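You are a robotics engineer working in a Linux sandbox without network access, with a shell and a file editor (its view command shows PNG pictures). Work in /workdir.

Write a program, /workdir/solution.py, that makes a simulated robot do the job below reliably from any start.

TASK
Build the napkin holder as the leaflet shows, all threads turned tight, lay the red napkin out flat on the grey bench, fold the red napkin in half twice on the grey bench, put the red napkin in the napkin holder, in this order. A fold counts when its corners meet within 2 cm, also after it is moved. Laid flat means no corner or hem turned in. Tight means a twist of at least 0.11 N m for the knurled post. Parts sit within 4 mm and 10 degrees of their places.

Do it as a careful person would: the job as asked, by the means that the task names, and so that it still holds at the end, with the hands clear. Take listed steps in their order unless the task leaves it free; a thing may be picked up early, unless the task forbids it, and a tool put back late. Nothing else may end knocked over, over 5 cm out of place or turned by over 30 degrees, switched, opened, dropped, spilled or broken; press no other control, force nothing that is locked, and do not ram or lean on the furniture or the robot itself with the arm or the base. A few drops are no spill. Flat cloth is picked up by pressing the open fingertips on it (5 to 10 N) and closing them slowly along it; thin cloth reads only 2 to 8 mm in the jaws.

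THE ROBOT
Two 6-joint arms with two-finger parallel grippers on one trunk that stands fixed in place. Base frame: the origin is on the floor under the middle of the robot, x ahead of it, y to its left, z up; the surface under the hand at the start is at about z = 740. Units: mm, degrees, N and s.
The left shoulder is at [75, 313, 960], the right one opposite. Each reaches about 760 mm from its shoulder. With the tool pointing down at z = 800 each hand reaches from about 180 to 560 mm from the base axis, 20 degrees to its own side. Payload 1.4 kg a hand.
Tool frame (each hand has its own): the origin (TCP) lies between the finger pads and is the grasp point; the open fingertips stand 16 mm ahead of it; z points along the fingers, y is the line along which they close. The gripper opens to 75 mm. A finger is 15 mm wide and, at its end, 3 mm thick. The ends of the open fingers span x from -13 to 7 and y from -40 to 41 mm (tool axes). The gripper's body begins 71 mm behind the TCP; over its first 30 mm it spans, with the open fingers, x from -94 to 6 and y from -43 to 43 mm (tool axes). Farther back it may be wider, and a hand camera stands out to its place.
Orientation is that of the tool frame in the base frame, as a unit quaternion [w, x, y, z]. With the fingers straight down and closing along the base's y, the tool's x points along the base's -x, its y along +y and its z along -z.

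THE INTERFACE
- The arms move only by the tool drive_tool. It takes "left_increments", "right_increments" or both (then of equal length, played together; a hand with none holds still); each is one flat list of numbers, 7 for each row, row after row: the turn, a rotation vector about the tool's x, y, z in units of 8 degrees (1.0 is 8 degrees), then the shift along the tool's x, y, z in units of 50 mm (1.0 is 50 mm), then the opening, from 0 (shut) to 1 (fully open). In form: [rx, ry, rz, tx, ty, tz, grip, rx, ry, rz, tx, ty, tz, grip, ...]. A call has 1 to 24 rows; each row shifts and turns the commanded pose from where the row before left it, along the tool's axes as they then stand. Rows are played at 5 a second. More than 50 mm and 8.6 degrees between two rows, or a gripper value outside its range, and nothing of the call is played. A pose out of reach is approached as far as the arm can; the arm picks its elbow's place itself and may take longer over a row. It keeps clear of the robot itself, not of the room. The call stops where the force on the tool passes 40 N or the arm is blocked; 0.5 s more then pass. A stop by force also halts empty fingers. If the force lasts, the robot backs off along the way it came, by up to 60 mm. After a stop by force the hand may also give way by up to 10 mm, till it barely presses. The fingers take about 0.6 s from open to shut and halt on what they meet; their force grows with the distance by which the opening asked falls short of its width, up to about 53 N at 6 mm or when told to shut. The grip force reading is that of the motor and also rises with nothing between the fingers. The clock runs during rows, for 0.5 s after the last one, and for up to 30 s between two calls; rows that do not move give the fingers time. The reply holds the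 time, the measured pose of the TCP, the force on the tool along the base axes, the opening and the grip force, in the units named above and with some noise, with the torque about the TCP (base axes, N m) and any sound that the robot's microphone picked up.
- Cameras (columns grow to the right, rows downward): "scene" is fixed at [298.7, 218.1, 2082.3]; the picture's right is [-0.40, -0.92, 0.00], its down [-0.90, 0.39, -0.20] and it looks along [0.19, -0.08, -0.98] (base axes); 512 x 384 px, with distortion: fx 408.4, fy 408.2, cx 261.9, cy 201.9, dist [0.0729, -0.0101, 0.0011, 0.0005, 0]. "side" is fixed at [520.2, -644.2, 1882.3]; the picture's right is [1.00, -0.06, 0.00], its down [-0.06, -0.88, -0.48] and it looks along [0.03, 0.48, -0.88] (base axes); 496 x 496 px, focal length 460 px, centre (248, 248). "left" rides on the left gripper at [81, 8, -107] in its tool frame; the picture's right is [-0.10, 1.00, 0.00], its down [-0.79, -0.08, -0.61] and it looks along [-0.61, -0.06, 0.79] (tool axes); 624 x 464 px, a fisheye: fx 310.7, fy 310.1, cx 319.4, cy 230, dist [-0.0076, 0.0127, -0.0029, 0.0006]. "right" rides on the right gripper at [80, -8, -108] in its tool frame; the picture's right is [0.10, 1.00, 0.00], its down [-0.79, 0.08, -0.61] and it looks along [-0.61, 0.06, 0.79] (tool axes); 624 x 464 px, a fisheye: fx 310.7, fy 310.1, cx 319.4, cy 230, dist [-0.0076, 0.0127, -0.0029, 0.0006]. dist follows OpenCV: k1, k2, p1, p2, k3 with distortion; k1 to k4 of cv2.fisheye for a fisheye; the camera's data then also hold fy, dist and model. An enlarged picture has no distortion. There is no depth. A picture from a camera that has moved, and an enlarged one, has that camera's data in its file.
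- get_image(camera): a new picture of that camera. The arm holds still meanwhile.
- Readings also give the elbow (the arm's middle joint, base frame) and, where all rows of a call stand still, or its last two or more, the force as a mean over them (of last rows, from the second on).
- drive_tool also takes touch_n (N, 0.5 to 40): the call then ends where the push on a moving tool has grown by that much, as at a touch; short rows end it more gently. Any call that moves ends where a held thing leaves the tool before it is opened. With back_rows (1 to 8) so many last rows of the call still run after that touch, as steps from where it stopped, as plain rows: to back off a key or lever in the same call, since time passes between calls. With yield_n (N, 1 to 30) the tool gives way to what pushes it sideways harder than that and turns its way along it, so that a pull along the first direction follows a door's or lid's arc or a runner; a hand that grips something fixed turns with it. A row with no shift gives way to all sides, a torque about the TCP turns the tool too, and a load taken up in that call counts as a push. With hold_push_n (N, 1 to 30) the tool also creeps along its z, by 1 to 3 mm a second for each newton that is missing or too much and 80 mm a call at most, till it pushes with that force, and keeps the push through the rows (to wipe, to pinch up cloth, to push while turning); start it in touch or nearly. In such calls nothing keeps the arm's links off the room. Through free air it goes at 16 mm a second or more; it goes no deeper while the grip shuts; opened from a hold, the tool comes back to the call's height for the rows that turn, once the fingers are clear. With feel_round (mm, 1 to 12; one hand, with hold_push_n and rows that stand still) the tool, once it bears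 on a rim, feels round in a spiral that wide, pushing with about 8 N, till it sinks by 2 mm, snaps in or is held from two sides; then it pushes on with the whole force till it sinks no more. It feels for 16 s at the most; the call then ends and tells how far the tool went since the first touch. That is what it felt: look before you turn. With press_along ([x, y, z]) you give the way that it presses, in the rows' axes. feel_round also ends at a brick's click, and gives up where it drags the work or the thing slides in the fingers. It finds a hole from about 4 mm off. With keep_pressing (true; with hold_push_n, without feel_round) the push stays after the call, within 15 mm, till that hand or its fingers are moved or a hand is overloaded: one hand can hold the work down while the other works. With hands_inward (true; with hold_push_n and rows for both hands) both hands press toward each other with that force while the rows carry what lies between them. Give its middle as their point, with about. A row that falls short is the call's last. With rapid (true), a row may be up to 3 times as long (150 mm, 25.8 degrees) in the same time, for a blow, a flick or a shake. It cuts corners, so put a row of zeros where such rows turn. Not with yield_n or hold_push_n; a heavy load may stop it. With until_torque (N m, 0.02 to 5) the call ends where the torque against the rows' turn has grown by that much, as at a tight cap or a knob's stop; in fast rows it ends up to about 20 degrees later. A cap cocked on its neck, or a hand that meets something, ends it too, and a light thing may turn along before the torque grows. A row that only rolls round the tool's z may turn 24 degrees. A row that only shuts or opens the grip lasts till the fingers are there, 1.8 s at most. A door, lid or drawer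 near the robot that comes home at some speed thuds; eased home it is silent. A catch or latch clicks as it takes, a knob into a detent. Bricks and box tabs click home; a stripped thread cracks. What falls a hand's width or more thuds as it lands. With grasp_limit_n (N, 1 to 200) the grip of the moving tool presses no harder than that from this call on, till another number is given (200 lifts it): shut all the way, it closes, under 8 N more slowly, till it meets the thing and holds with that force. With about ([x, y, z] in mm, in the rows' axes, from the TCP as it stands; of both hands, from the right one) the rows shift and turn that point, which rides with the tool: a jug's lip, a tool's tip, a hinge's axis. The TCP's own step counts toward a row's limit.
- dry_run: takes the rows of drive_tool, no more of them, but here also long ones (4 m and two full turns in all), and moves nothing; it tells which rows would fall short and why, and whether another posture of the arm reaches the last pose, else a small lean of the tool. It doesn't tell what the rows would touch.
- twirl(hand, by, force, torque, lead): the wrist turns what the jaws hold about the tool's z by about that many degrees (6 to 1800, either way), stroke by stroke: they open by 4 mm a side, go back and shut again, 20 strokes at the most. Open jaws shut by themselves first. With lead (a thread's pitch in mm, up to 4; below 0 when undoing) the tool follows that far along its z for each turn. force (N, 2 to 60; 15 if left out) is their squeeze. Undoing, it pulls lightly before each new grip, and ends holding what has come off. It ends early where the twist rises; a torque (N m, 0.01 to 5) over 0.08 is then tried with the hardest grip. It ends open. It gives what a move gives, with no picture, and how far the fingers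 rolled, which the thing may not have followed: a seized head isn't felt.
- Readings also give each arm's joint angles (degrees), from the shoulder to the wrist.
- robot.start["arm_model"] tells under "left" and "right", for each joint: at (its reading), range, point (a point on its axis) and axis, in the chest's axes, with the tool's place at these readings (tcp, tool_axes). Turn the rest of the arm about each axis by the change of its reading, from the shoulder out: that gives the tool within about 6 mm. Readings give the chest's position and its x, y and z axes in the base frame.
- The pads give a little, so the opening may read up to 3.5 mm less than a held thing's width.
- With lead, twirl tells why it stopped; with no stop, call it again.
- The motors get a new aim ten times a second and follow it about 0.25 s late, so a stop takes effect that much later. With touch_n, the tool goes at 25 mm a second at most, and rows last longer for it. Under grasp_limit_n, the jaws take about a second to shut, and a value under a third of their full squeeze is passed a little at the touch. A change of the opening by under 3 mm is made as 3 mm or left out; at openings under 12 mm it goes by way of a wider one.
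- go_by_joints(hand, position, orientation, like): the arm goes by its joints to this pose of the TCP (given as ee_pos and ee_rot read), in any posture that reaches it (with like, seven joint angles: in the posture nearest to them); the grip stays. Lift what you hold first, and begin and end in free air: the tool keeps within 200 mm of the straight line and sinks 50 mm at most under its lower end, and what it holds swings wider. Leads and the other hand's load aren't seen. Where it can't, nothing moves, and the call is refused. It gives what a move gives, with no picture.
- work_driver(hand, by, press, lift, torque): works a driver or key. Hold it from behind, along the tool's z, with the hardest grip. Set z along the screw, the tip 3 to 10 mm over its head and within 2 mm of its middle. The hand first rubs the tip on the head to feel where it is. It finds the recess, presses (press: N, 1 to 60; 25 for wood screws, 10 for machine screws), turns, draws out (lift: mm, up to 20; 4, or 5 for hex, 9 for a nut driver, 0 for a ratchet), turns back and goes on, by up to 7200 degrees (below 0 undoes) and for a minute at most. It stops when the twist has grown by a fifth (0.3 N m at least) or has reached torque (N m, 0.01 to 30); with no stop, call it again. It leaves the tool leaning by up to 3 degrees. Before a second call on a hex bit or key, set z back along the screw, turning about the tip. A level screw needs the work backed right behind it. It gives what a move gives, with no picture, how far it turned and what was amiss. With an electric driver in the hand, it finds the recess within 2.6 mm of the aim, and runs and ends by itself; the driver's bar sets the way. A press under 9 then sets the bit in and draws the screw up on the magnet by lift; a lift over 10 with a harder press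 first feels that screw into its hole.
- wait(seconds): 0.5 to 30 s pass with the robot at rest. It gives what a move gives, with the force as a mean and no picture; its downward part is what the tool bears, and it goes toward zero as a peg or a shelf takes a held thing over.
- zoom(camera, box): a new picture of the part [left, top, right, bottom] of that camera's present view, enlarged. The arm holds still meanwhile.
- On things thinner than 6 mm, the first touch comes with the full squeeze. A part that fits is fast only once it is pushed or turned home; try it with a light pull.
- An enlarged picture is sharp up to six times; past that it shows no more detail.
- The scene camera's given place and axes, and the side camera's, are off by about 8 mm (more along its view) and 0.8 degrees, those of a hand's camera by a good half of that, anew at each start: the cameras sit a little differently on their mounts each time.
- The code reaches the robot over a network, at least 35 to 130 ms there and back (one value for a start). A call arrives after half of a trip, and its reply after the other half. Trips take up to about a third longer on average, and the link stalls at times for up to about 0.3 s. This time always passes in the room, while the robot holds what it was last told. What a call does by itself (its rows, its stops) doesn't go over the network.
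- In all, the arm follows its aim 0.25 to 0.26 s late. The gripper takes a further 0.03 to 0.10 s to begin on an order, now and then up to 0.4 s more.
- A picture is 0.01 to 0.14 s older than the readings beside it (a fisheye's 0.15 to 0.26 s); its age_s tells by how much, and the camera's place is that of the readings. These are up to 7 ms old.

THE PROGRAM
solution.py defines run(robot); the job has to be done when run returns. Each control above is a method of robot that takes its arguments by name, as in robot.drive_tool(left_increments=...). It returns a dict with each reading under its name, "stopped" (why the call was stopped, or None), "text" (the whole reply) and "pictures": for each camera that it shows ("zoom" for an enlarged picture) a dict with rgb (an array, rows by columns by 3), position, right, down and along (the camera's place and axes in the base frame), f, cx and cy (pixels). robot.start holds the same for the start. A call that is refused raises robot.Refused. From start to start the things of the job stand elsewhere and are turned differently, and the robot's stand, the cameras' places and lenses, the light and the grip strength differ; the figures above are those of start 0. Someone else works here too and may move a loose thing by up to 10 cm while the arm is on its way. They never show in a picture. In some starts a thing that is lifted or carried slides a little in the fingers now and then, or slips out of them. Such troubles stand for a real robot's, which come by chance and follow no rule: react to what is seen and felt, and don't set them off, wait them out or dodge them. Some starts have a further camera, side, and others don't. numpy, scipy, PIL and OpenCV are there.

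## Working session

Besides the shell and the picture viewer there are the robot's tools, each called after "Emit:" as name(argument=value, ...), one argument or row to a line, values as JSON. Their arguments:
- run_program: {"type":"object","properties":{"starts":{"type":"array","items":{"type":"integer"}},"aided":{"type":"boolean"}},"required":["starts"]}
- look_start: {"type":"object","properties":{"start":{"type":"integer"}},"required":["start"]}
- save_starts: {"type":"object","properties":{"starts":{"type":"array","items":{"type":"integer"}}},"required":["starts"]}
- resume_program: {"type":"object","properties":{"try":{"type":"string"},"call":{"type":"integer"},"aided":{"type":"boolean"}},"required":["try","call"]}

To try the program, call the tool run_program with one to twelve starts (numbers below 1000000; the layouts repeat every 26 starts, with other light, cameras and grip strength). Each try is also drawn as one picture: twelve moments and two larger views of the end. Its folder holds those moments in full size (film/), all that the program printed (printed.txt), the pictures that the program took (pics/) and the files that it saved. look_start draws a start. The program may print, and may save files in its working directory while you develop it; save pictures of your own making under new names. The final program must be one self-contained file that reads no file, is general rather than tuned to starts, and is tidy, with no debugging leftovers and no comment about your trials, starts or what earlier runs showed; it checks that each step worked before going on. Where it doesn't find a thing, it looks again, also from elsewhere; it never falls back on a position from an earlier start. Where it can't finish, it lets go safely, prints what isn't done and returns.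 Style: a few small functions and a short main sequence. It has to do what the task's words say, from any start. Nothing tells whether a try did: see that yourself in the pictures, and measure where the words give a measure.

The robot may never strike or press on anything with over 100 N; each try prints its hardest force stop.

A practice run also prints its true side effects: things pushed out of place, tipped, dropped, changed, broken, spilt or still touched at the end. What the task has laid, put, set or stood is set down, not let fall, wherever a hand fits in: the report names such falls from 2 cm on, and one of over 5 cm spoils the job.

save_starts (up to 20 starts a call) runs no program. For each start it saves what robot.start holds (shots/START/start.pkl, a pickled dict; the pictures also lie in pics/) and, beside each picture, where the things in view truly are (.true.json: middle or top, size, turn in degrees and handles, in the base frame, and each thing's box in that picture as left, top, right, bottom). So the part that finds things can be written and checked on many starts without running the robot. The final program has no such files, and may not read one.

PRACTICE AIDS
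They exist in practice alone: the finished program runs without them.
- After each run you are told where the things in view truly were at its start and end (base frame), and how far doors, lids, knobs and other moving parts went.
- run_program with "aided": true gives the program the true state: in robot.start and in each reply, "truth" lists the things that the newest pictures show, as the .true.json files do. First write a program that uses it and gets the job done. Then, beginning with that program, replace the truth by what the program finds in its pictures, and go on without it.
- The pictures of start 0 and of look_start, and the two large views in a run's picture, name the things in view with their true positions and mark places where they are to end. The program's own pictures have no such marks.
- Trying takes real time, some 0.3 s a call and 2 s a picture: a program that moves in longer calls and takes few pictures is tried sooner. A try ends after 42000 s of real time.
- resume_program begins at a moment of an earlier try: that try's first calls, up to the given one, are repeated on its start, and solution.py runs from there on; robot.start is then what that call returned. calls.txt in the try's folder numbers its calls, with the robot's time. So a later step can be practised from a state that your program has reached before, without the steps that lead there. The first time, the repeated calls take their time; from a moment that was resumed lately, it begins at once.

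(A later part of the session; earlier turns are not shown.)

View /workdir/dev/a.png

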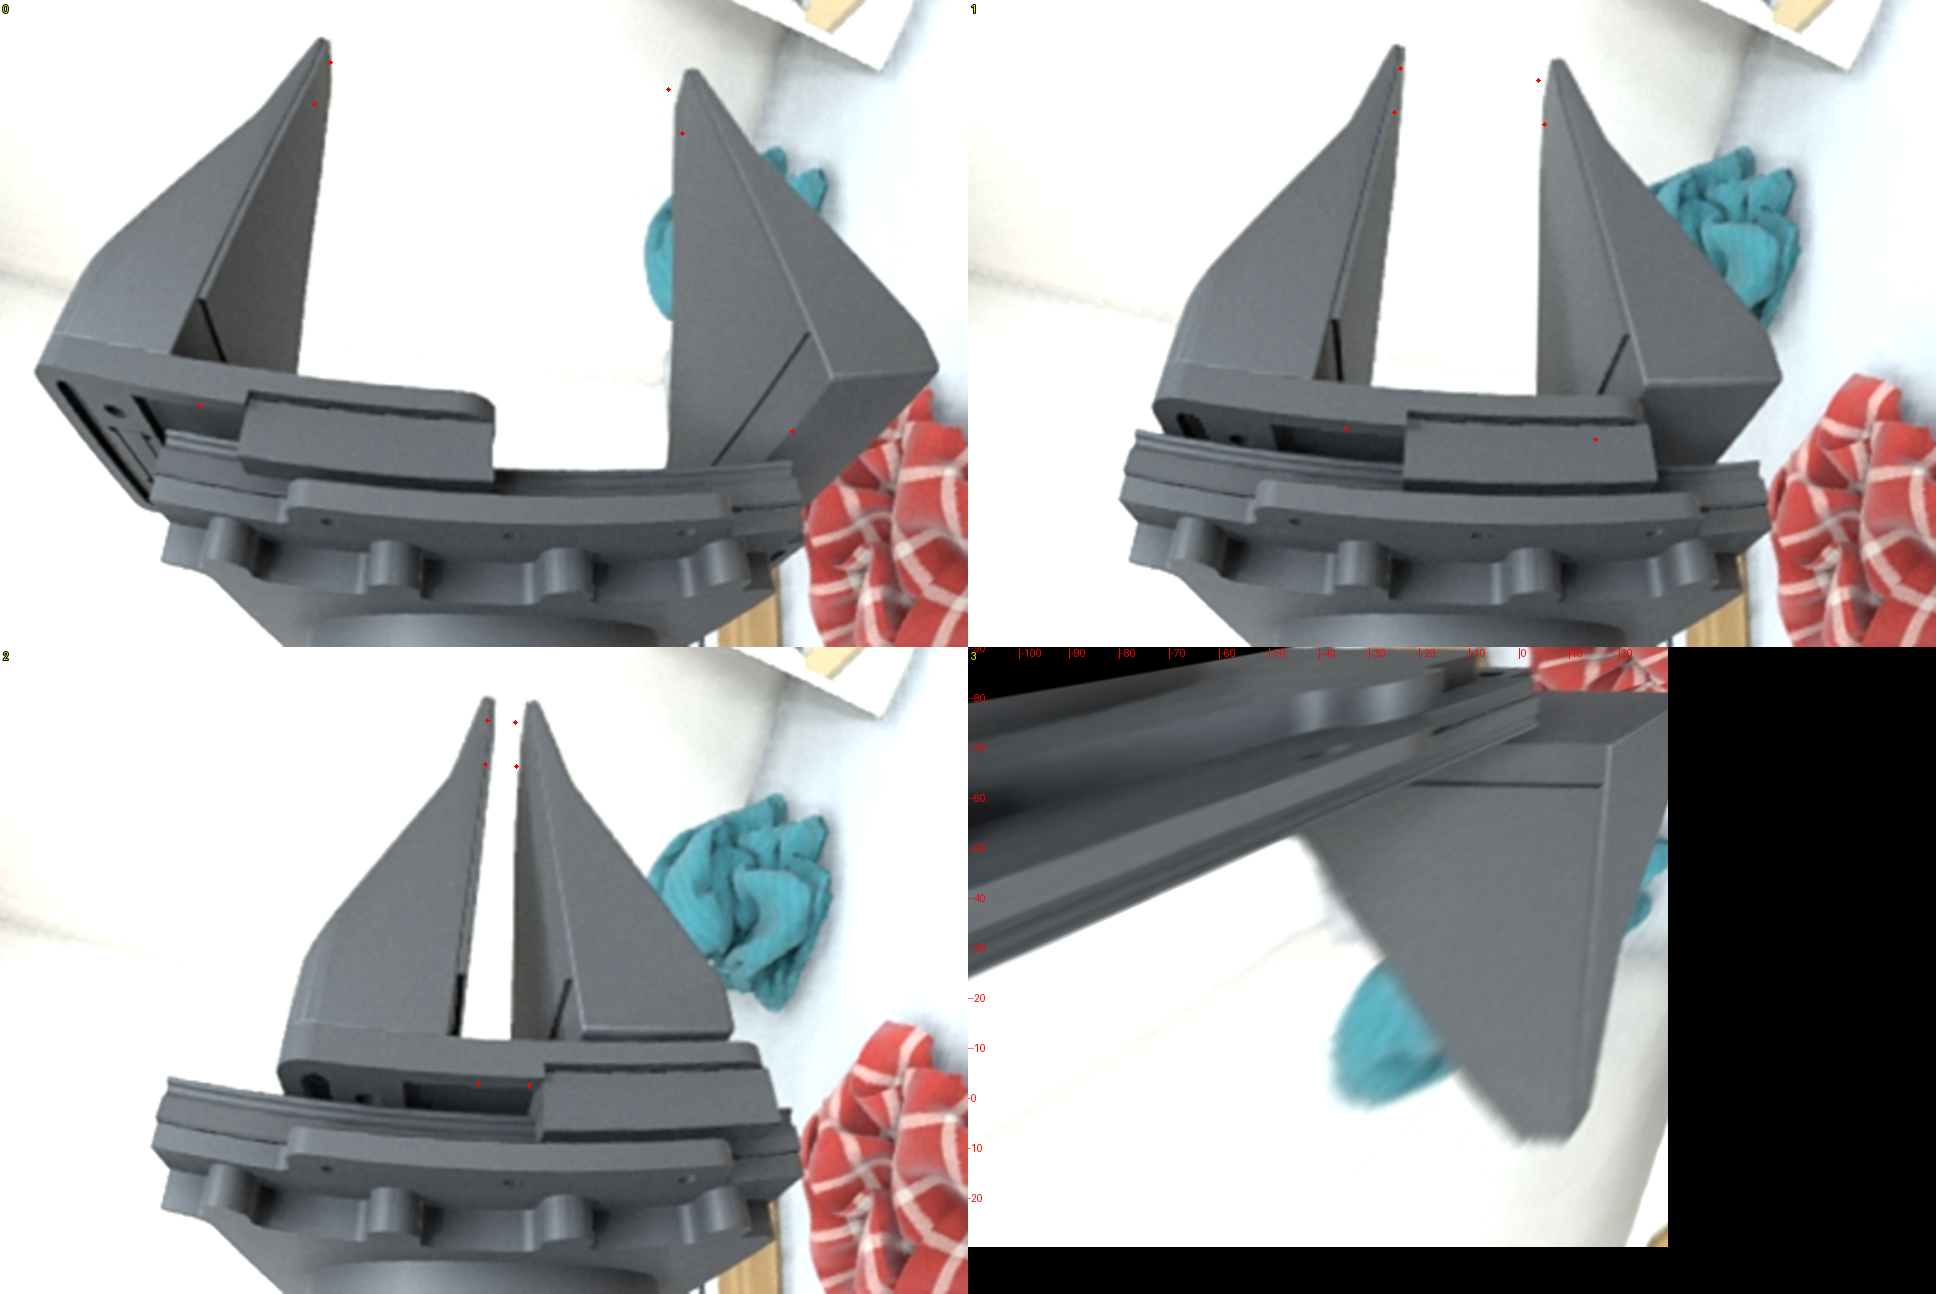

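```bash
cd /workdir && cat > src/a_vision.py <<'E'


# ---------------------------------------------------------------- fitting shapes to pictures

class Solid:
    """A convex piece of a thing. `look` names the colour that sets it off; with None it only hides."""

    def __init__(self, points, look=None, hides=True):
        self.points, self.look, self.hides = np.asarray(points, float), look, hides

    def placed(self, t, look=None):
        return Solid(carry(t, self.points), look, self.hides)

    def outline(self):
        """Ends of the silhouette's edges as seen from the origin, and their outward normals."""
        rays = unit(self.points)
        axis = unit(rays.mean(0))
        for _ in range(30):
            if (rays @ axis).min() > 0.08:
                break
            axis = unit(axis + 0.1 * rays[(rays @ axis).argmin()])
        flat = rays @ frame((0, 0, 0), axis, np.eye(3)[np.abs(axis).argmin()])[:3, :3]
        order = cv2.convexHull(np.float32(1000 * flat[:, :2] / flat[:, 2:]), returnPoints=False)[:, 0]
        start, end = self.points[order], self.points[np.roll(order, -1)]
        return start, end, unit(np.cross(end, start))


def box(x, y, z):
    return np.array(list(itertools.product(x, y, z)), float)


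def rod(a, b, radius, sides=20):
    a, b = np.asarray(a, float), np.asarray(b, float)
    axes = frame(a, b - a, np.eye(3)[np.abs(b - a).argmin()])[:3, :2]
    angles = np.linspace(0, 2 * np.pi, sides, endpoint=False)
    ring = radius * 1.008 * np.c_[np.cos(angles), np.sin(angles)] @ axes.T
    return np.r_[a + ring, b + ring]


def tone(view, look):
    """A picture that is high where the given look is."""
    if look not in view.tones:
        r, g, b = np.log(cv2.GaussianBlur(view.rgb.astype(np.float32), (0, 0), 0.7) + 20).transpose(2, 0, 1)
        view.tones[look] = {"wood": r - b, "metal": b - r, "dark": -(r + g + b) / 4, "light": (r + g + b) / 4,
                            "teal": (g + b) / 2 - r, "red": r - g}[look]
    return view.tones[look]


class Unknown:
    """A pose to be estimated: a guess and its uncertainty along and about its own axes."""

    def __init__(self, guess, mm, degrees):
        self.guess = guess
        self.spread = np.maximum(np.r_[np.broadcast_to(mm, 3), np.broadcast_to(degrees, 3)], 1e-3)
        self.step = np.zeros(6)

    @property
    def value(self):
        return self.guess @ twist(self.step * self.spread)


def resolve(chain):
    out = np.eye(4)
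    for link in chain:
        out = out @ (link.value if isinstance(link, Unknown) else link)
    return out


class Sight:
    """A shape in a picture. The camera's pose and the shape's are products of poses and Unknowns."""

    def __init__(self, view, camera, body, solids, screens=()):
        self.view, self.camera, self.body, self.solids, self.screens = view, camera, body, solids, screens

    def relation(self):
        return inv(resolve(self.camera)) @ resolve(self.body)

    def contour(self, spacing):
        """Points of the unhidden silhouette in the camera's frame, with tangents, normals and looks."""
        to_camera = inv(resolve(self.camera))
        solids = [s.placed(to_camera @ resolve(self.body), s.look) for s in self.solids]
        solids += [s.placed(to_camera @ resolve(chain)) for chain, shape in self.screens for s in shape]
        solids = [s for s in solids if s.points[:, 2].max() > 5]
        outlines = [s.outline() for s in solids]
        found = [np.zeros((0, 11))]
        for index, (solid, (start, end, normal)) in enumerate(zip(solids, outlines)):
            if solid.look:
                ends = np.cumsum(norm(unit(end) - unit(start))) * self.view.focal[0]
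                marks = np.arange(0.5 * spacing, ends[-1], max(spacing, ends[-1] / 400))
                place = np.interp(marks, np.r_[0, ends], np.arange(len(ends) + 1))
                k = place.astype(int)
                points = start[k] + (end[k] - start[k]) * (place - k)[:, None]
                found.append(np.c_[points, unit(end[k] - start[k]), normal[k], np.full((len(k), 2), [index, LOOKS.index(solid.look)])])
        found = np.concatenate(found)
        keep = self.view.inside(self.view.pixels(found[:, :3]), 4)
        for index, (solid, (_, _, normal)) in enumerate(zip(solids, outlines)):
            if solid.hides:
                gap = (unit(found[:, :3]) @ normal.T).max(1)
                keep &= (found[:, 9] == index) | (gap > (1.5 if solid.look else 3.0) / self.view.focal[0])
        found = found[keep]
        return found[:, :3], found[:, 3:6], found[:, 6:9], found[:, 10].astype(int)

    def search(self, reach):
        """Look for each silhouette point's edge within `reach` pixels of where it is expected."""
        points, tangents, normals, looks = self.contour(4.0)
        self.expected = len(points)
        steps = np.arange(-np.ceil(reach) - 2, np.ceil(reach) + 2.5)
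        rays = unit(points)[:, None] + normals[:, None] * steps[:, None] / self.view.focal[0]
        pixels = self.view.pixels(rays)
        profile = np.zeros(rays.shape[:2])
        for look in set(looks):
            profile[looks == look] = sample(tone(self.view, LOOKS[look]), pixels[looks == look])
        drop = (profile[:, :-2] - profile[:, 2:]) * self.view.inside(pixels[:, 1:-1])
        peak = (drop[:, 1:-1] >= drop[:, :-2]) & (drop[:, 1:-1] > drop[:, 2:]) & (drop[:, 1:-1] > 0.05)
        score = peak * np.sqrt(np.clip(drop[:, 1:-1], 0, 0.4)) * (1 - 0.5 * (steps[2:-2] / (reach + 1)) ** 2)
        good = np.flatnonzero(score.max(1, initial=0) > 0)
        k = score[good].argmax(1) + 1
        a, b, c = (drop[good, k + i] for i in (-1, 0, 1))
        offset = steps[k + 1] + 0.5 * (a - c) / (a - 2 * b + c - 1e-9)
        self.rays = unit(unit(points[good]) + normals[good] * offset[:, None] / self.view.focal[0])
        back = inv(self.relation())
        self.points, self.tangents = carry(back, points[good]), tangents[good] @ back[:3, :3].T
        self.pixel_size = norm(points[good]) / self.view.focal[0]
        self.noise = np.hypot(0.5, 0.25 / self.pixel_size)

    def misses(self):
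        """Distances in pixels from the found edges to the shape's outline."""
        t = self.relation()
        normals = unit(np.cross(self.tangents @ t[:3, :3].T, carry(t, self.points)))
        return (normals * self.rays).sum(1) * self.view.focal[0]

    def matched(self):
        return int((np.abs(self.misses()) < 2.5 * self.noise).sum())


LOOKS = ("wood", "metal", "dark", "light", "teal", "red")


def fit(sights, unknowns, reaches):
    """Move the Unknowns till the outlines lie on the pictures' edges; returns the share that do."""
    for reach in reaches:
        for sight in sights:
            sight.search(reach)
        noise = np.concatenate([s.noise for s in sights])
        for _ in range(3):
            misses = np.concatenate([s.misses() for s in sights])
            slopes = []
            for unknown, axis in itertools.product(unknowns, range(6)):
                unknown.step[axis] += 0.01
                slopes.append((np.concatenate([s.misses() for s in sights]) - misses) / 0.01)
                unknown.step[axis] -= 0.01
            scale = np.hypot(1.5 * noise, 0.3 * reach)
            weight = 1 / (1 + (misses / scale) ** 2) ** 2 / (2 * scale) ** 2
            slopes, steps = np.array(slopes), np.concatenate([u.step for u in unknowns])
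            steps -= np.linalg.solve((slopes * weight) @ slopes.T + np.eye(len(steps)), (slopes * weight) @ misses + steps)
            for unknown, step in zip(unknowns, steps.reshape(-1, 6)):
                unknown.step = step
    return sum(s.matched() for s in sights) / max(20, sum(s.expected for s in sights))
E
python3 - <<'E'
import re
p='/workdir/src/a_geometry.py'; s=open(p).read()
s=s.replace('''        self.size = np.array(self.rgb.shape[1::-1])

    def project(self, points):
        p = carry(inv(self.pose), points)
''','''        self.size = np.array(self.rgb.shape[1::-1])
        self.tones = {}

    def project(self, points):
        return self.pixels(carry(inv(self.pose), points))

    def pixels(self, p):
        """Pixels of points given in the camera's own frame."""
''')
open(p,'w').write(s)
E
python3 build.py; cat >> dev/util.py <<'E'
def readpose(r,h):
    w,x,y,z=r[h+'_ee_rot']; return pose(r[h+'_ee_pos'],Rotation.from_quat([x,y,z,w]).as_matrix())
def draw(sights,scale=1,crop=False):
    v=sights[0].view; im=cv2.resize(v.rgb,None,fx=scale,fy=scale,interpolation=cv2.INTER_CUBIC); U=[]
    for s in sights:
        p=s.contour(4.0)[0]; U.append(v.pixels(p))
        for u in v.pixels(p): cv2.circle(im,tuple(int(a*16) for a in (u+.5)*scale-.5),12,(255,0,255),-1,cv2.LINE_AA,4)
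        if hasattr(s,'rays'):
            ok=np.abs(s.misses())<2.5*s.noise
            for u,o in zip(v.pixels(s.rays),ok): cv2.circle(im,tuple(int(a*16) for a in (u+.5)*scale-.5),12,(0,255,0) if o else (255,0,0),-1,cv2.LINE_AA,4)
    if crop and len(np.concatenate(U)):
        U=np.concatenate(U)*scale; a=np.maximum(U.min(0)-25,0).astype(int); b=(U.max(0)+25).astype(int); im=im[a[1]:b[1],a[0]:b[0]]
    return im
def handviews(run):
    """(hand, view, last reading) for each hand picture"""
    out=[];last=None
    for n,a,r in calls(run):
        if 'left_ee_pos' in r: last=r
        if n=='get_image' and a['camera'] in('left','right'): out.append((a['camera'],View(r['pictures'][a['camera']]),last))
    return out
E
cd dev; cat > fingers.py <<'E'
from util import *
data=[]
for i in range(26):
    s=shot(i)
    for h in('left','right'):
        v=View(s['pictures'][h]); data.append((h,[(v,s[h+'_grip_width'])],inv(readpose(s,h))@v.pose))
for run in('006_start1','006_start7'):
    hv=handviews(run)[-7:-1]; data.append(('right',[(v,r['right_grip_width']) for h,v,r in hv],inv(readpose(hv[0][2],'right'))@hv[0][1].pose))
nom={h:twist(np.mean([untwist(d[2]) for d in data if d[0]==h],0)) for h in('left','right')}
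print({h:untwist(t) for h,t in nom.items()})
P0=np.array([4.,-5,16,1.5, 7,9,2.7, 8,-8,5, 11,-55,19, -45,-50,0,0])
def finger(P):
    x0,x1,z0,t0, x2,z2,t2, x3,z3,t3, x4,z4,t4, x5,z5,y0,y1=P
    tip=[[x0,y0,z0],[x1,y0,z0],[x0,t0,z0],[x1,t0,z0],[x2,y0,z2],[x2,t2,z2],[x3,y0,z3],[x3,t3,z3],[x1+(x5-x1)*(z3-z0)/(z5-z0),y0,z3]]
    body=tip[-3:]+[[x4,y1,z4],[x4,t4,z4],[x5,y1,z5]]
    return np.array(tip),np.array(body)
def shape(P,w):
    a,b=finger(P)
    return [Solid(p*[1,s,1]+[0,s*w/2,0],'dark') for s in(1,-1) for p in(a,b)]+[Solid(box([-60,14],[-80,80],[-100,-52]))]
def tipsolid(P,w): return shape(P,w)
def solve(P,reaches,U):
    res=[];S=[]
    for (h,vs,m),u in zip(data,U):
        ss=[Sight(v,[u],[np.eye(4)],shape(P,w)) for v,w in vs]
        q=fit(ss,[u],reaches); S.append(ss); res.append(q)
    return S,np.array(res)
if __name__=='__main__':
  U=[Unknown(m,3,0.35) for h,vs,m in data]
  S,q=solve(P0,[12,8,5,3],U); print(q)
  print(np.array([u.step*u.spread for u in U]).mean(0),np.array([u.step*u.spread for u in U]).std(0))
  mont([draw([s[0]],2,True) for s in S[:3]]+[draw([S[-2][4]],2,True)],'a.png',2)
E
python3 fingers.py
```

```text
{'left': array([  79.61,    7.77, -107.28,  -28.42,  -31.38,   91.79]), 'right': array([  79.76,   -7.86, -107.56,  -30.55,  -27.71,   81.1 ])}
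[0.38 0.97 0.79 0.9  0.96 0.51 0.5  0.5  0.91 0.83 0.83 0.33 0.31 0.94 0.9  0.88 0.88 0.87 0.41 0.8  0.88 0.86 0.58 0.74 0.85 0.88 0.52 0.83 0.92 0.38 0.84 0.81 0.51
 0.76 0.44 0.83 0.62 0.87 0.83 0.72 0.85 0.68 0.11 0.86 0.86 0.89 0.84 0.51 0.84 0.88 0.5  0.56 0.83 0.82]
[-0.18  0.33  0.04 -0.01 -0.    0.02] [1.82 2.07 2.63 0.07 0.07 0.07]
```

View /workdir/dev/a.png

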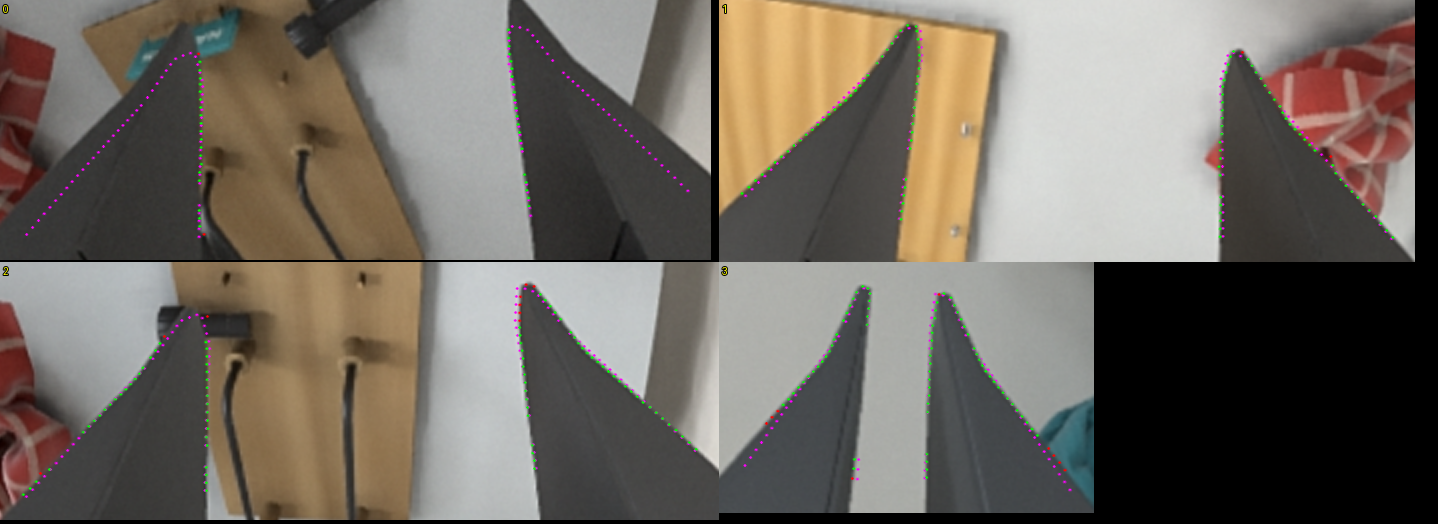

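```bash
cd /workdir/dev; cat >> util.py <<'E'
def sildist(solids,T,rays):
    d=[(rays@s.placed(T).outline()[2].T).max(1) for s in solids if s.look]
    return np.min(d,0)
def refine_shape(P,sigma,groups,iters=3):
    """groups: list of (unknowns,[(sight,shapefn)]); joint GN with Schur complement"""
    P0=P.copy();P=P.copy()
    for it in range(iters):
        A=np.diag(1/sigma**2);b=(P-P0)/sigma**2;keep=[];allr=[]
        for us,ss in groups:
            def f(P): return np.concatenate([sildist(fn(P),s.relation(),s.rays)*s.view.focal[0]/s.noise for s,fn in ss])
            r=f(P);allr.append(r);w=1/(1+(r/2)**2)**2
            Jp=np.array([(f(P+0.02*e)-r)/0.02 for e in np.eye(len(P))]);Ju=[]
            for u in us:
                for k in range(6):
                    u.step[k]+=.005;Ju.append((f(P)-r)/.005);u.step[k]-=.005
            Ju=np.array(Ju);st=np.concatenate([u.step for u in us])
            C=np.linalg.inv((Ju*w)@Ju.T+np.eye(len(st)));B=(Jp*w)@Ju.T;g=(Ju*w)@r+st
            A+=(Jp*w)@Jp.T-B@C@B.T;b+=(Jp*w)@r-B@C@g;keep.append((us,C,B,g))
        dP=-np.linalg.solve(A,b);P+=dP
        for us,C,B,g in keep:
            for u,d in zip(us,(-C@(g+B.T@dP)).reshape(-1,6)): u.step+=d
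        print('med',np.median(np.abs(np.concatenate(allr))),P)
    return P
E
cat > f2.py <<'E'
from fingers import *
P=P0
U=[Unknown(m,3,0.3) for h,vs,m in data]
for rep in range(3):
    for u in U:u.step[:]=0
    S,q=solve(P,[35,25,18,12,8,5,3],U); print(q.min(),np.median(q))
    G=[([u],[(s,(lambda P,w=w:shape(P,w))) for s,(v,w) in zip(ss,d[1])]) for u,ss,d,qq in zip(U,S,data,q) if qq>.6]
    sig=np.full(len(P),2.);sig[2]=.05
    P=refine_shape(P,sig,G,2)
S,q=solve(P,[3,3],U);print(q)
E=np.array([u.step*u.spread for u in U]);print(E.mean(0),E.std(0),np.abs(E).max(0))
mont([draw([s[0]],2,True) for s in S[:3]]+[draw([S[-2][4]],2,True)],'a.png',2)
E
time python3 f2.py
```

```text
{'left': array([  79.61,    7.77, -107.28,  -28.42,  -31.38,   91.79]), 'right': array([  79.76,   -7.86, -107.56,  -30.55,  -27.71,   81.1 ])}
0.5046728971962616 0.8380805515239478
med 0.9621951568166247 [  5.21  -4.47  16.     2.99   7.3   10.63   3.1    7.5   -9.85   6.46   9.58 -54.3   21.66 -51.54 -46.03   0.24   2.18]
med 0.375190820205404 [  6.19  -4.79  15.99   2.82   7.39  11.18   3.13   6.85  -9.76   7.15   8.58 -53.57  23.21 -51.6  -44.92   0.26   3.83]
0.39285714285714285 0.9420276325616131
med 0.2881765589352586 [  5.99  -5.35  15.99   2.82   6.77  11.81   3.17   6.66 -10.93   7.29   7.1  -53.17  24.47 -52.41 -44.15   0.29   5.27]
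med 0.16677451503312912 [  6.08  -5.45  15.99   2.83   6.78  11.67   3.2    6.66 -10.99   7.33   6.9  -53.    24.67 -52.22 -44.26   0.29   4.99]
0.39473684210526316 0.9399003350803334
med 0.24953691312855347 [  6.01  -5.6   15.98   2.8    6.61  12.05   3.17   6.59 -11.22   7.37   6.7  -52.95  24.78 -52.35 -44.14   0.3    5.18]
med 0.15837413856959323 [  5.98  -5.66  15.98   2.79   6.55  12.09   3.17   6.56 -11.28   7.38   6.68 -52.95  24.77 -52.37 -44.14   0.3    5.08]
[0.94 0.98 0.88 0.97 1.   0.47 0.74 0.46 1.   0.92 0.98 0.99 0.98 0.98 0.97 0.88 0.96 0.98 0.38 0.93 0.96 0.92 0.58 0.95 0.9  0.95 0.96 0.94 0.95 0.86 0.99 0.94 0.81
 0.85 0.51 0.87 0.71 0.9  0.98 0.7  0.99 0.82 0.92 0.96 0.89 0.94 1.   0.99 0.88 1.   0.95 0.99 0.96 0.94]
[-0.14 -0.2   0.24  0.    0.01  0.03] [2.58 2.66 4.19 0.08 0.08 0.14] [7.81 6.79 7.97 0.3  0.29 0.34]
real	0m8.752s
user	0m8.771s
sys	0m0.184s
```

View /workdir/dev/a.png

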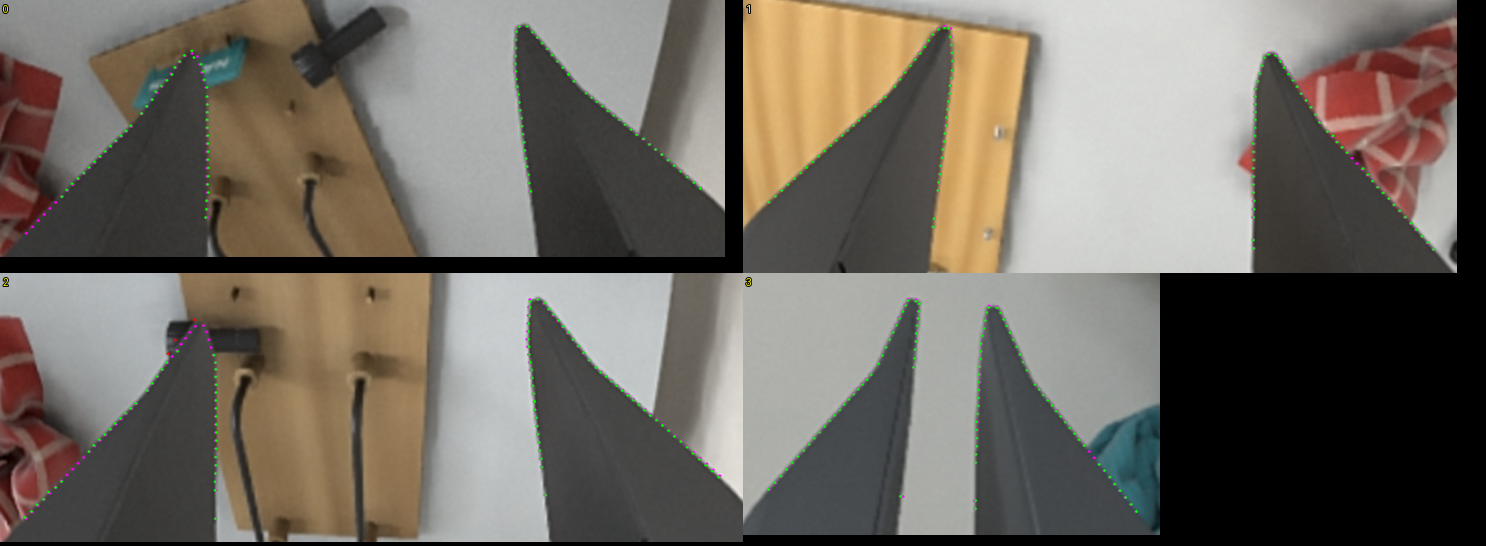

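```bash
cd /workdir && cat > src/a_zshapes.py <<'E'


# ---------------------------------------------------------------- shapes

FINGER_TIP = np.array([[6.0, 0.3, 16], [-5.7, 0.3, 16], [6.0, 2.8, 16], [-5.7, 2.8, 16], [6.55, 0.3, 12.1], [6.55, 3.2, 12.1],
                       [6.56, 0.3, -11.3], [6.56, 7.4, -11.3], [-26.8, 0.3, -11.3]])
FINGER_ROOT = np.r_[FINGER_TIP[-3:], [[6.7, 5.1, -53], [6.7, 24.8, -53], [-52.4, 5.1, -44.1]]]


def gripper(width, look=None):
    """The hand as its own camera sees it."""
    fingers = [Solid((part + [0, width / 2, 0]) * [1, s, 1], look) for s in (1, -1) for part in (FINGER_TIP, FINGER_ROOT)]
    return fingers + [Solid(box((-60, 10), (-width / 2 - 32, width / 2 + 32), (-100, -52)))]
E
python3 build.py; cd dev; cat > holder.py <<'E'
from util import *
H0=np.array([142,12, 131,81,7,25, 60,132,3,22, 40,-132,7.5,25.])
def holder(P):
    a,t, sx,sy,sr,sz, ux,uy,ur,uz, lx,ly,lw,lz=P
    S=[Solid(box((-a,a),(-a,a),(0,t)),'wood',False)]
    S+=[Solid(rod((i*sx,j*sy,t),(i*sx,j*sy,sz),sr),'metal') for i in(1,-1) for j in(1,-1)]
    S+=[Solid(rod((i*ux,uy,t),(i*ux,uy,uz),ur),'metal') for i in(1,-1)]
    S+=[Solid(box((-lx,lx),(ly-lw,ly+lw),(t,lz)),'dark')]
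    return S
def mountof(hv,h):
    vs=[x for x in hv if x[0]==h]; m=inv(readpose(vs[0][2],h))@vs[0][1].pose
    u=Unknown(m,4,.3); ss=[Sight(v,[u],[],gripper(r[h+'_grip_width'],'dark')) for _,v,r in vs[:5]]
    q=fit(ss,[u],[35,25,18,12,8,5,3,3]); print('mount',h,q,u.step*u.spread); return u.value
def solve(run,P):
    hv=handviews(run); T=[t for t in calls(run)[0][2]['truth'] if t['name']=='napkin holder'][0]
    Hp=flat_pose(*T['centre'][:2],T['yaw']); m=mountof(hv,'right'); out=[]
    for h,v,r in hv[:22]:
        rd=readpose(r,h); u=Unknown(rd,10,4)
        s=Sight(v,[u,m],[Hp],holder(P),[([u],gripper(75))])
        q=fit([s],[u],[50,35,25,18,12,8,5,3,2,2]); out.append((u,s,q,rd))
    return out
if __name__=='__main__':
  for run in('006_start1','006_start7'):
    out=solve(run,H0)
    for u,s,q,rd in out: print('%.2f'%q,s.expected,at(u.value)-at(rd),untwist(u.value@inv(rd))[3:],'dq',inverse(-1,u.value)-inverse(-1,rd),'q',inverse(-1,rd).round())
  mont([draw([s],1.5) for u,s,q,rd in out[1:5]],'a.png',2)
E
time python3 holder.py
```

```text
mount right 0.9516666666666667 [-0.49  0.28  3.88  0.22  0.02  0.03]
0.78 191 [-2.78 -3.43 15.21] [-1.25 -5.72  1.56] dq [-0.42 -5.17  5.   -5.06 -0.4  -2.22] q [ -3.  15. 107.  25.  76. -10.]
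0.86 228 [-3.29  0.83 15.47] [-0.44 -6.32  1.56] dq [ 0.55 -7.17  3.62 -2.76  0.54 -1.35] q [  5. -17. 132.  44.  92. -91.]
0.83 174 [-6.73  4.99 18.64] [ 0.84 -5.75  1.46] dq [ 3.19 -8.48  2.08  0.82  2.18  0.58] q [ 21. -28. 149.  27.  94. -53.]
0.88 259 [-0.09 -1.28  8.95] [-0.65 -5.75  1.93] dq [ 0.11 -5.69  5.84 -5.89  0.36 -1.94] q [  1.  18.  90.  63.  90. -50.]
0.84 203 [-2.37  0.98 12.06] [-0.37 -5.43  1.75] dq [ 0.28 -5.24  5.74 -5.88  0.15 -1.62] q [ 4. 23. 85. 54. 89. 64.]
0.85 226 [-1.21 -5.04  6.62] [-1.97 -5.47  2.09] dq [-0.45 -5.17  6.29 -6.4   0.02 -2.68] q [-13.  28.  89.  51.  79.  -4.]
0.79 233 [-5.83  8.31 10.03] [ 0.92 -5.66  2.1 ] dq [ 1.85 -5.92  6.27 -6.08  0.82 -0.53] q [18. 19. 92. 54. 97. 43.]
0.79 261 [-1.    4.99 10.15] [ 0.2  -5.08  2.1 ] dq [ 0.8  -5.01  5.56 -5.99  0.06 -1.39] q [  6.  24. 104.  43. 105.  79.]
0.83 210 [-4.35  8.36 12.12] [ 1.34 -5.56  1.63] dq [ 1.93 -5.38  5.5  -5.75  1.18 -0.08] q [ 24.  16. 106.  42. 103. -64.]
0.84 245 [-2.36 -8.83  8.01] [-2.13 -5.83  2.11] dq [-1.71 -5.65  3.65 -2.97 -0.37 -4.03] q [-14.  -3. 122.  49.  73. -35.]
0.80 239 [-4.87 10.44 10.5 ] [ 1.48 -4.93  1.73] dq [ 2.27 -5.21  4.68 -4.34  0.57  0.52] q [ 21.  12. 119.  43. 118. 106.]
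0.84 227 [-7.81  9.82 10.9 ] [ 1.38 -4.75  1.3 ] dq [ 2.43 -3.93  4.69 -5.06  1.71  0.72] q [ 32.  25. 115.  22. 126. -60.]
0.87 287 [-5.25 10.95  0.95] [ 2.16 -4.99  2.07] dq [ 1.77 -6.37  9.8  -8.96  0.16 -0.3 ] q [ 24.  44.  64.  83. 109.  91.]
0.81 208 [-4.87  9.57 10.88] [ 1.35 -5.11  1.59] dq [ 2.84 -5.03  3.26 -3.07  1.52  0.89] q [ 27.  -0. 116.  50. 109. -39.]
0.84 212 [ 0.15  2.18 16.17] [-1.29 -6.15  1.66] dq [ 0.64 -5.07  5.   -5.48  0.85 -1.6 ] q [  1.  17. 111.  31.  68. -92.]
0.80 218 [-1.47  0.89 12.11] [-0.8  -5.24  1.88] dq [ 0.43 -5.34  5.03 -5.19  0.2  -1.75] q [  1.  12. 103.  41.  99.  -7.]
0.91 186 [-8.53 -2.91 12.36] [-2.75 -6.27  2.44] dq [-1.17 -6.45  4.36 -3.9  -0.72 -3.76] q [-14.  -9. 122.  43.  79.  79.]
0.83 246 [0.55 2.45 1.83] [ 0.34 -5.21  2.  ] dq [ 0.62 -5.57  7.83 -7.72  0.25 -1.41] q [  7.  39.  72.  71. 100.   4.]
0.83 230 [-4.05  2.86 13.67] [-0.39 -5.75  1.66] dq [ 1.21 -6.79  4.11 -3.21  0.73 -0.95] q [  6.  -8. 129.  33. 104.  22.]
0.79 167 [-1.79  4.41 15.1 ] [ 0.67 -5.55  1.64] dq [ 1.06 -5.25  4.77 -5.01  0.75 -0.99] q [ 18.  15.  96.  46.  91. -44.]
0.83 206 [-5.39  7.67 13.17] [ 0.98 -4.63  1.43] dq [ 1.68 -4.68  4.99 -5.06  1.08 -0.3 ] q [ 24.  23. 103.  29. 119. -27.]
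0.84 234 [-1.49 -4.03 10.03] [-1.49 -5.8   2.05] dq [-0.43 -5.51  4.24 -4.15 -0.06 -2.68] q [ -6.   4. 111.  47.  79. -14.]
mount right 0.9672131147540983 [-1.62  2.27  4.47 -0.07  0.06  0.19]
0.78 183 [-2.02 -0.45  3.8 ] [ 1.28 -0.47  0.77] dq [-1.11 -0.86  0.09  0.61 -2.11 -0.91] q [ -3.  -9. 132.  24.  76. -10.]
0.85 192 [-2.35 -0.57 -2.07] [ 1.18  0.6  -0.19] dq [-0.39 -0.53  0.62 -0.25 -1.33 -0.02] q [ 34.  16. 109.  47. 116. -59.]
0.83 270 [-1.19  2.43  1.44] [ 1.43 -0.86  0.25] dq [-0.38 -1.17  0.58 -0.31 -1.49 -0.37] q [  2.  -6. 116.  60.  90. -49.]
0.80 221 [-3.99 -0.58  3.66] [ 1.37 -0.61  0.24] dq [-0.82 -1.55  1.06 -0.23 -1.58 -0.59] q [  5.  -1. 114.  48.  89.  66.]
0.80 226 [-1.41  1.82  4.31] [ 1.1  -1.4  -0.19] dq [-0.6  -1.58  0.88 -0.28 -1.52 -0.12] q [-17.   5. 119.  45.  78.  -8.]
0.81 232 [-4.43  0.15  2.16] [1.47 0.08 0.18] dq [-0.47 -1.45  0.96 -0.09 -1.49 -0.28] q [ 25.  -4. 118.  52.  99.  50.]
0.86 165 [0.03 1.53 1.63] [ 1.45  0.16 -0.19] dq [-0.42 -0.23 -0.19  0.07 -1.41 -0.25] q [ 21.  25.  81.  75.  85. -62.]
0.78 250 [-2.15  0.95  1.79] [ 1.7  -0.24  0.02] dq [-0.81 -1.09  0.74 -0.29 -1.75 -0.6 ] q [  9.   3. 132.  38. 105.  82.]
0.87 188 [-2.94  0.55 -0.54] [ 1.13  0.54 -0.04] dq [-0.26 -0.72  0.42  0.12 -1.25  0.07] q [ 35.  -4. 128.  42. 105. -54.]
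0.83 197 [0.31 0.03 3.62] [ 1.48 -1.02  0.05] dq [-0.71 -0.67  0.18 -0.11 -1.65 -0.7 ] q [ -8.  22.  83.  72.  74. -34.]
0.81 183 [-1.89  0.47 -3.32] [ 1.11  0.96 -0.47] dq [-0.3   0.02 -0.01  0.18 -1.43  0.45] q [ 44.  12. 134.  27. 128. -45.]
0.78 274 [0.01 3.61 0.57] [ 1.62  0.24 -0.95] dq [-0.32 -0.21 -0.01 -0.35 -1.62  0.26] q [ 32.  22. 100.  72. 107.  99.]
0.78 181 [-1.1  0.5  3.7] [ 1.38 -0.58  0.26] dq [-0.83 -1.    0.28  0.33 -1.67 -0.56] q [  2.  -6. 137.  28.  69. -91.]
0.79 224 [ 0.71 -3.78  2.38] [2.27 0.11 0.93] dq [-2.58 -0.16 -0.66  0.54 -3.48 -2.34] q [  3. -12. 127.  42. 100.  -6.]
0.79 237 [-0.28  1.47  1.59] [ 1.54 -0.33 -0.68] dq [-0.59 -0.62  0.16 -0.09 -1.48  0.06] q [  9.  14. 108.  59.  99.   6.]
0.88 163 [-2.49  0.69  1.27] [1.05 0.11 0.1 ] dq [-0.26 -0.82  0.36  0.11 -1.06  0.03] q [ 26.  -6. 120.  45.  94. -36.]
0.84 214 [-2.67  1.7  -2.48] [ 0.76  0.17 -0.11] dq [ 0.22 -0.22  0.56 -0.28 -0.57  0.65] q [ 34.   5. 126.  30. 122. -16.]
0.86 181 [-1.94  1.31  1.1 ] [1.02 0.26 0.15] dq [-0.17 -0.59  0.28  0.09 -1.08 -0.14] q [ 26.  14. 109.  48.  96. -49.]
0.81 215 [-1.68  1.04  3.29] [ 1.06 -0.53  0.48] dq [-0.54 -1.12  0.42  0.24 -1.41 -0.36] q [  3.  -8. 142.  15.  71. -48.]
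0.78 188 [-2.64  0.75  3.21] [ 1.46 -0.7   0.29] dq [-0.75 -1.28  0.7  -0.13 -1.69 -0.55] q [  1.  -4. 116.  50.  88.  28.]
0.80 186 [-2.05  0.32  5.31] [ 1.22 -0.97  0.17] dq [-0.8  -1.09  0.27  0.15 -1.6  -0.55] q [-11.   2. 105.  57.  87.  52.]
0.76 191 [-3.33 -0.17  2.49] [ 1.53 -0.76  0.39] dq [-1.03 -1.52  0.99 -0.28 -1.98 -0.67] q [ -0.  -4. 121.  40.  97.  24.]
real	0m5.180s
user	0m5.105s
sys	0m0.272s
```

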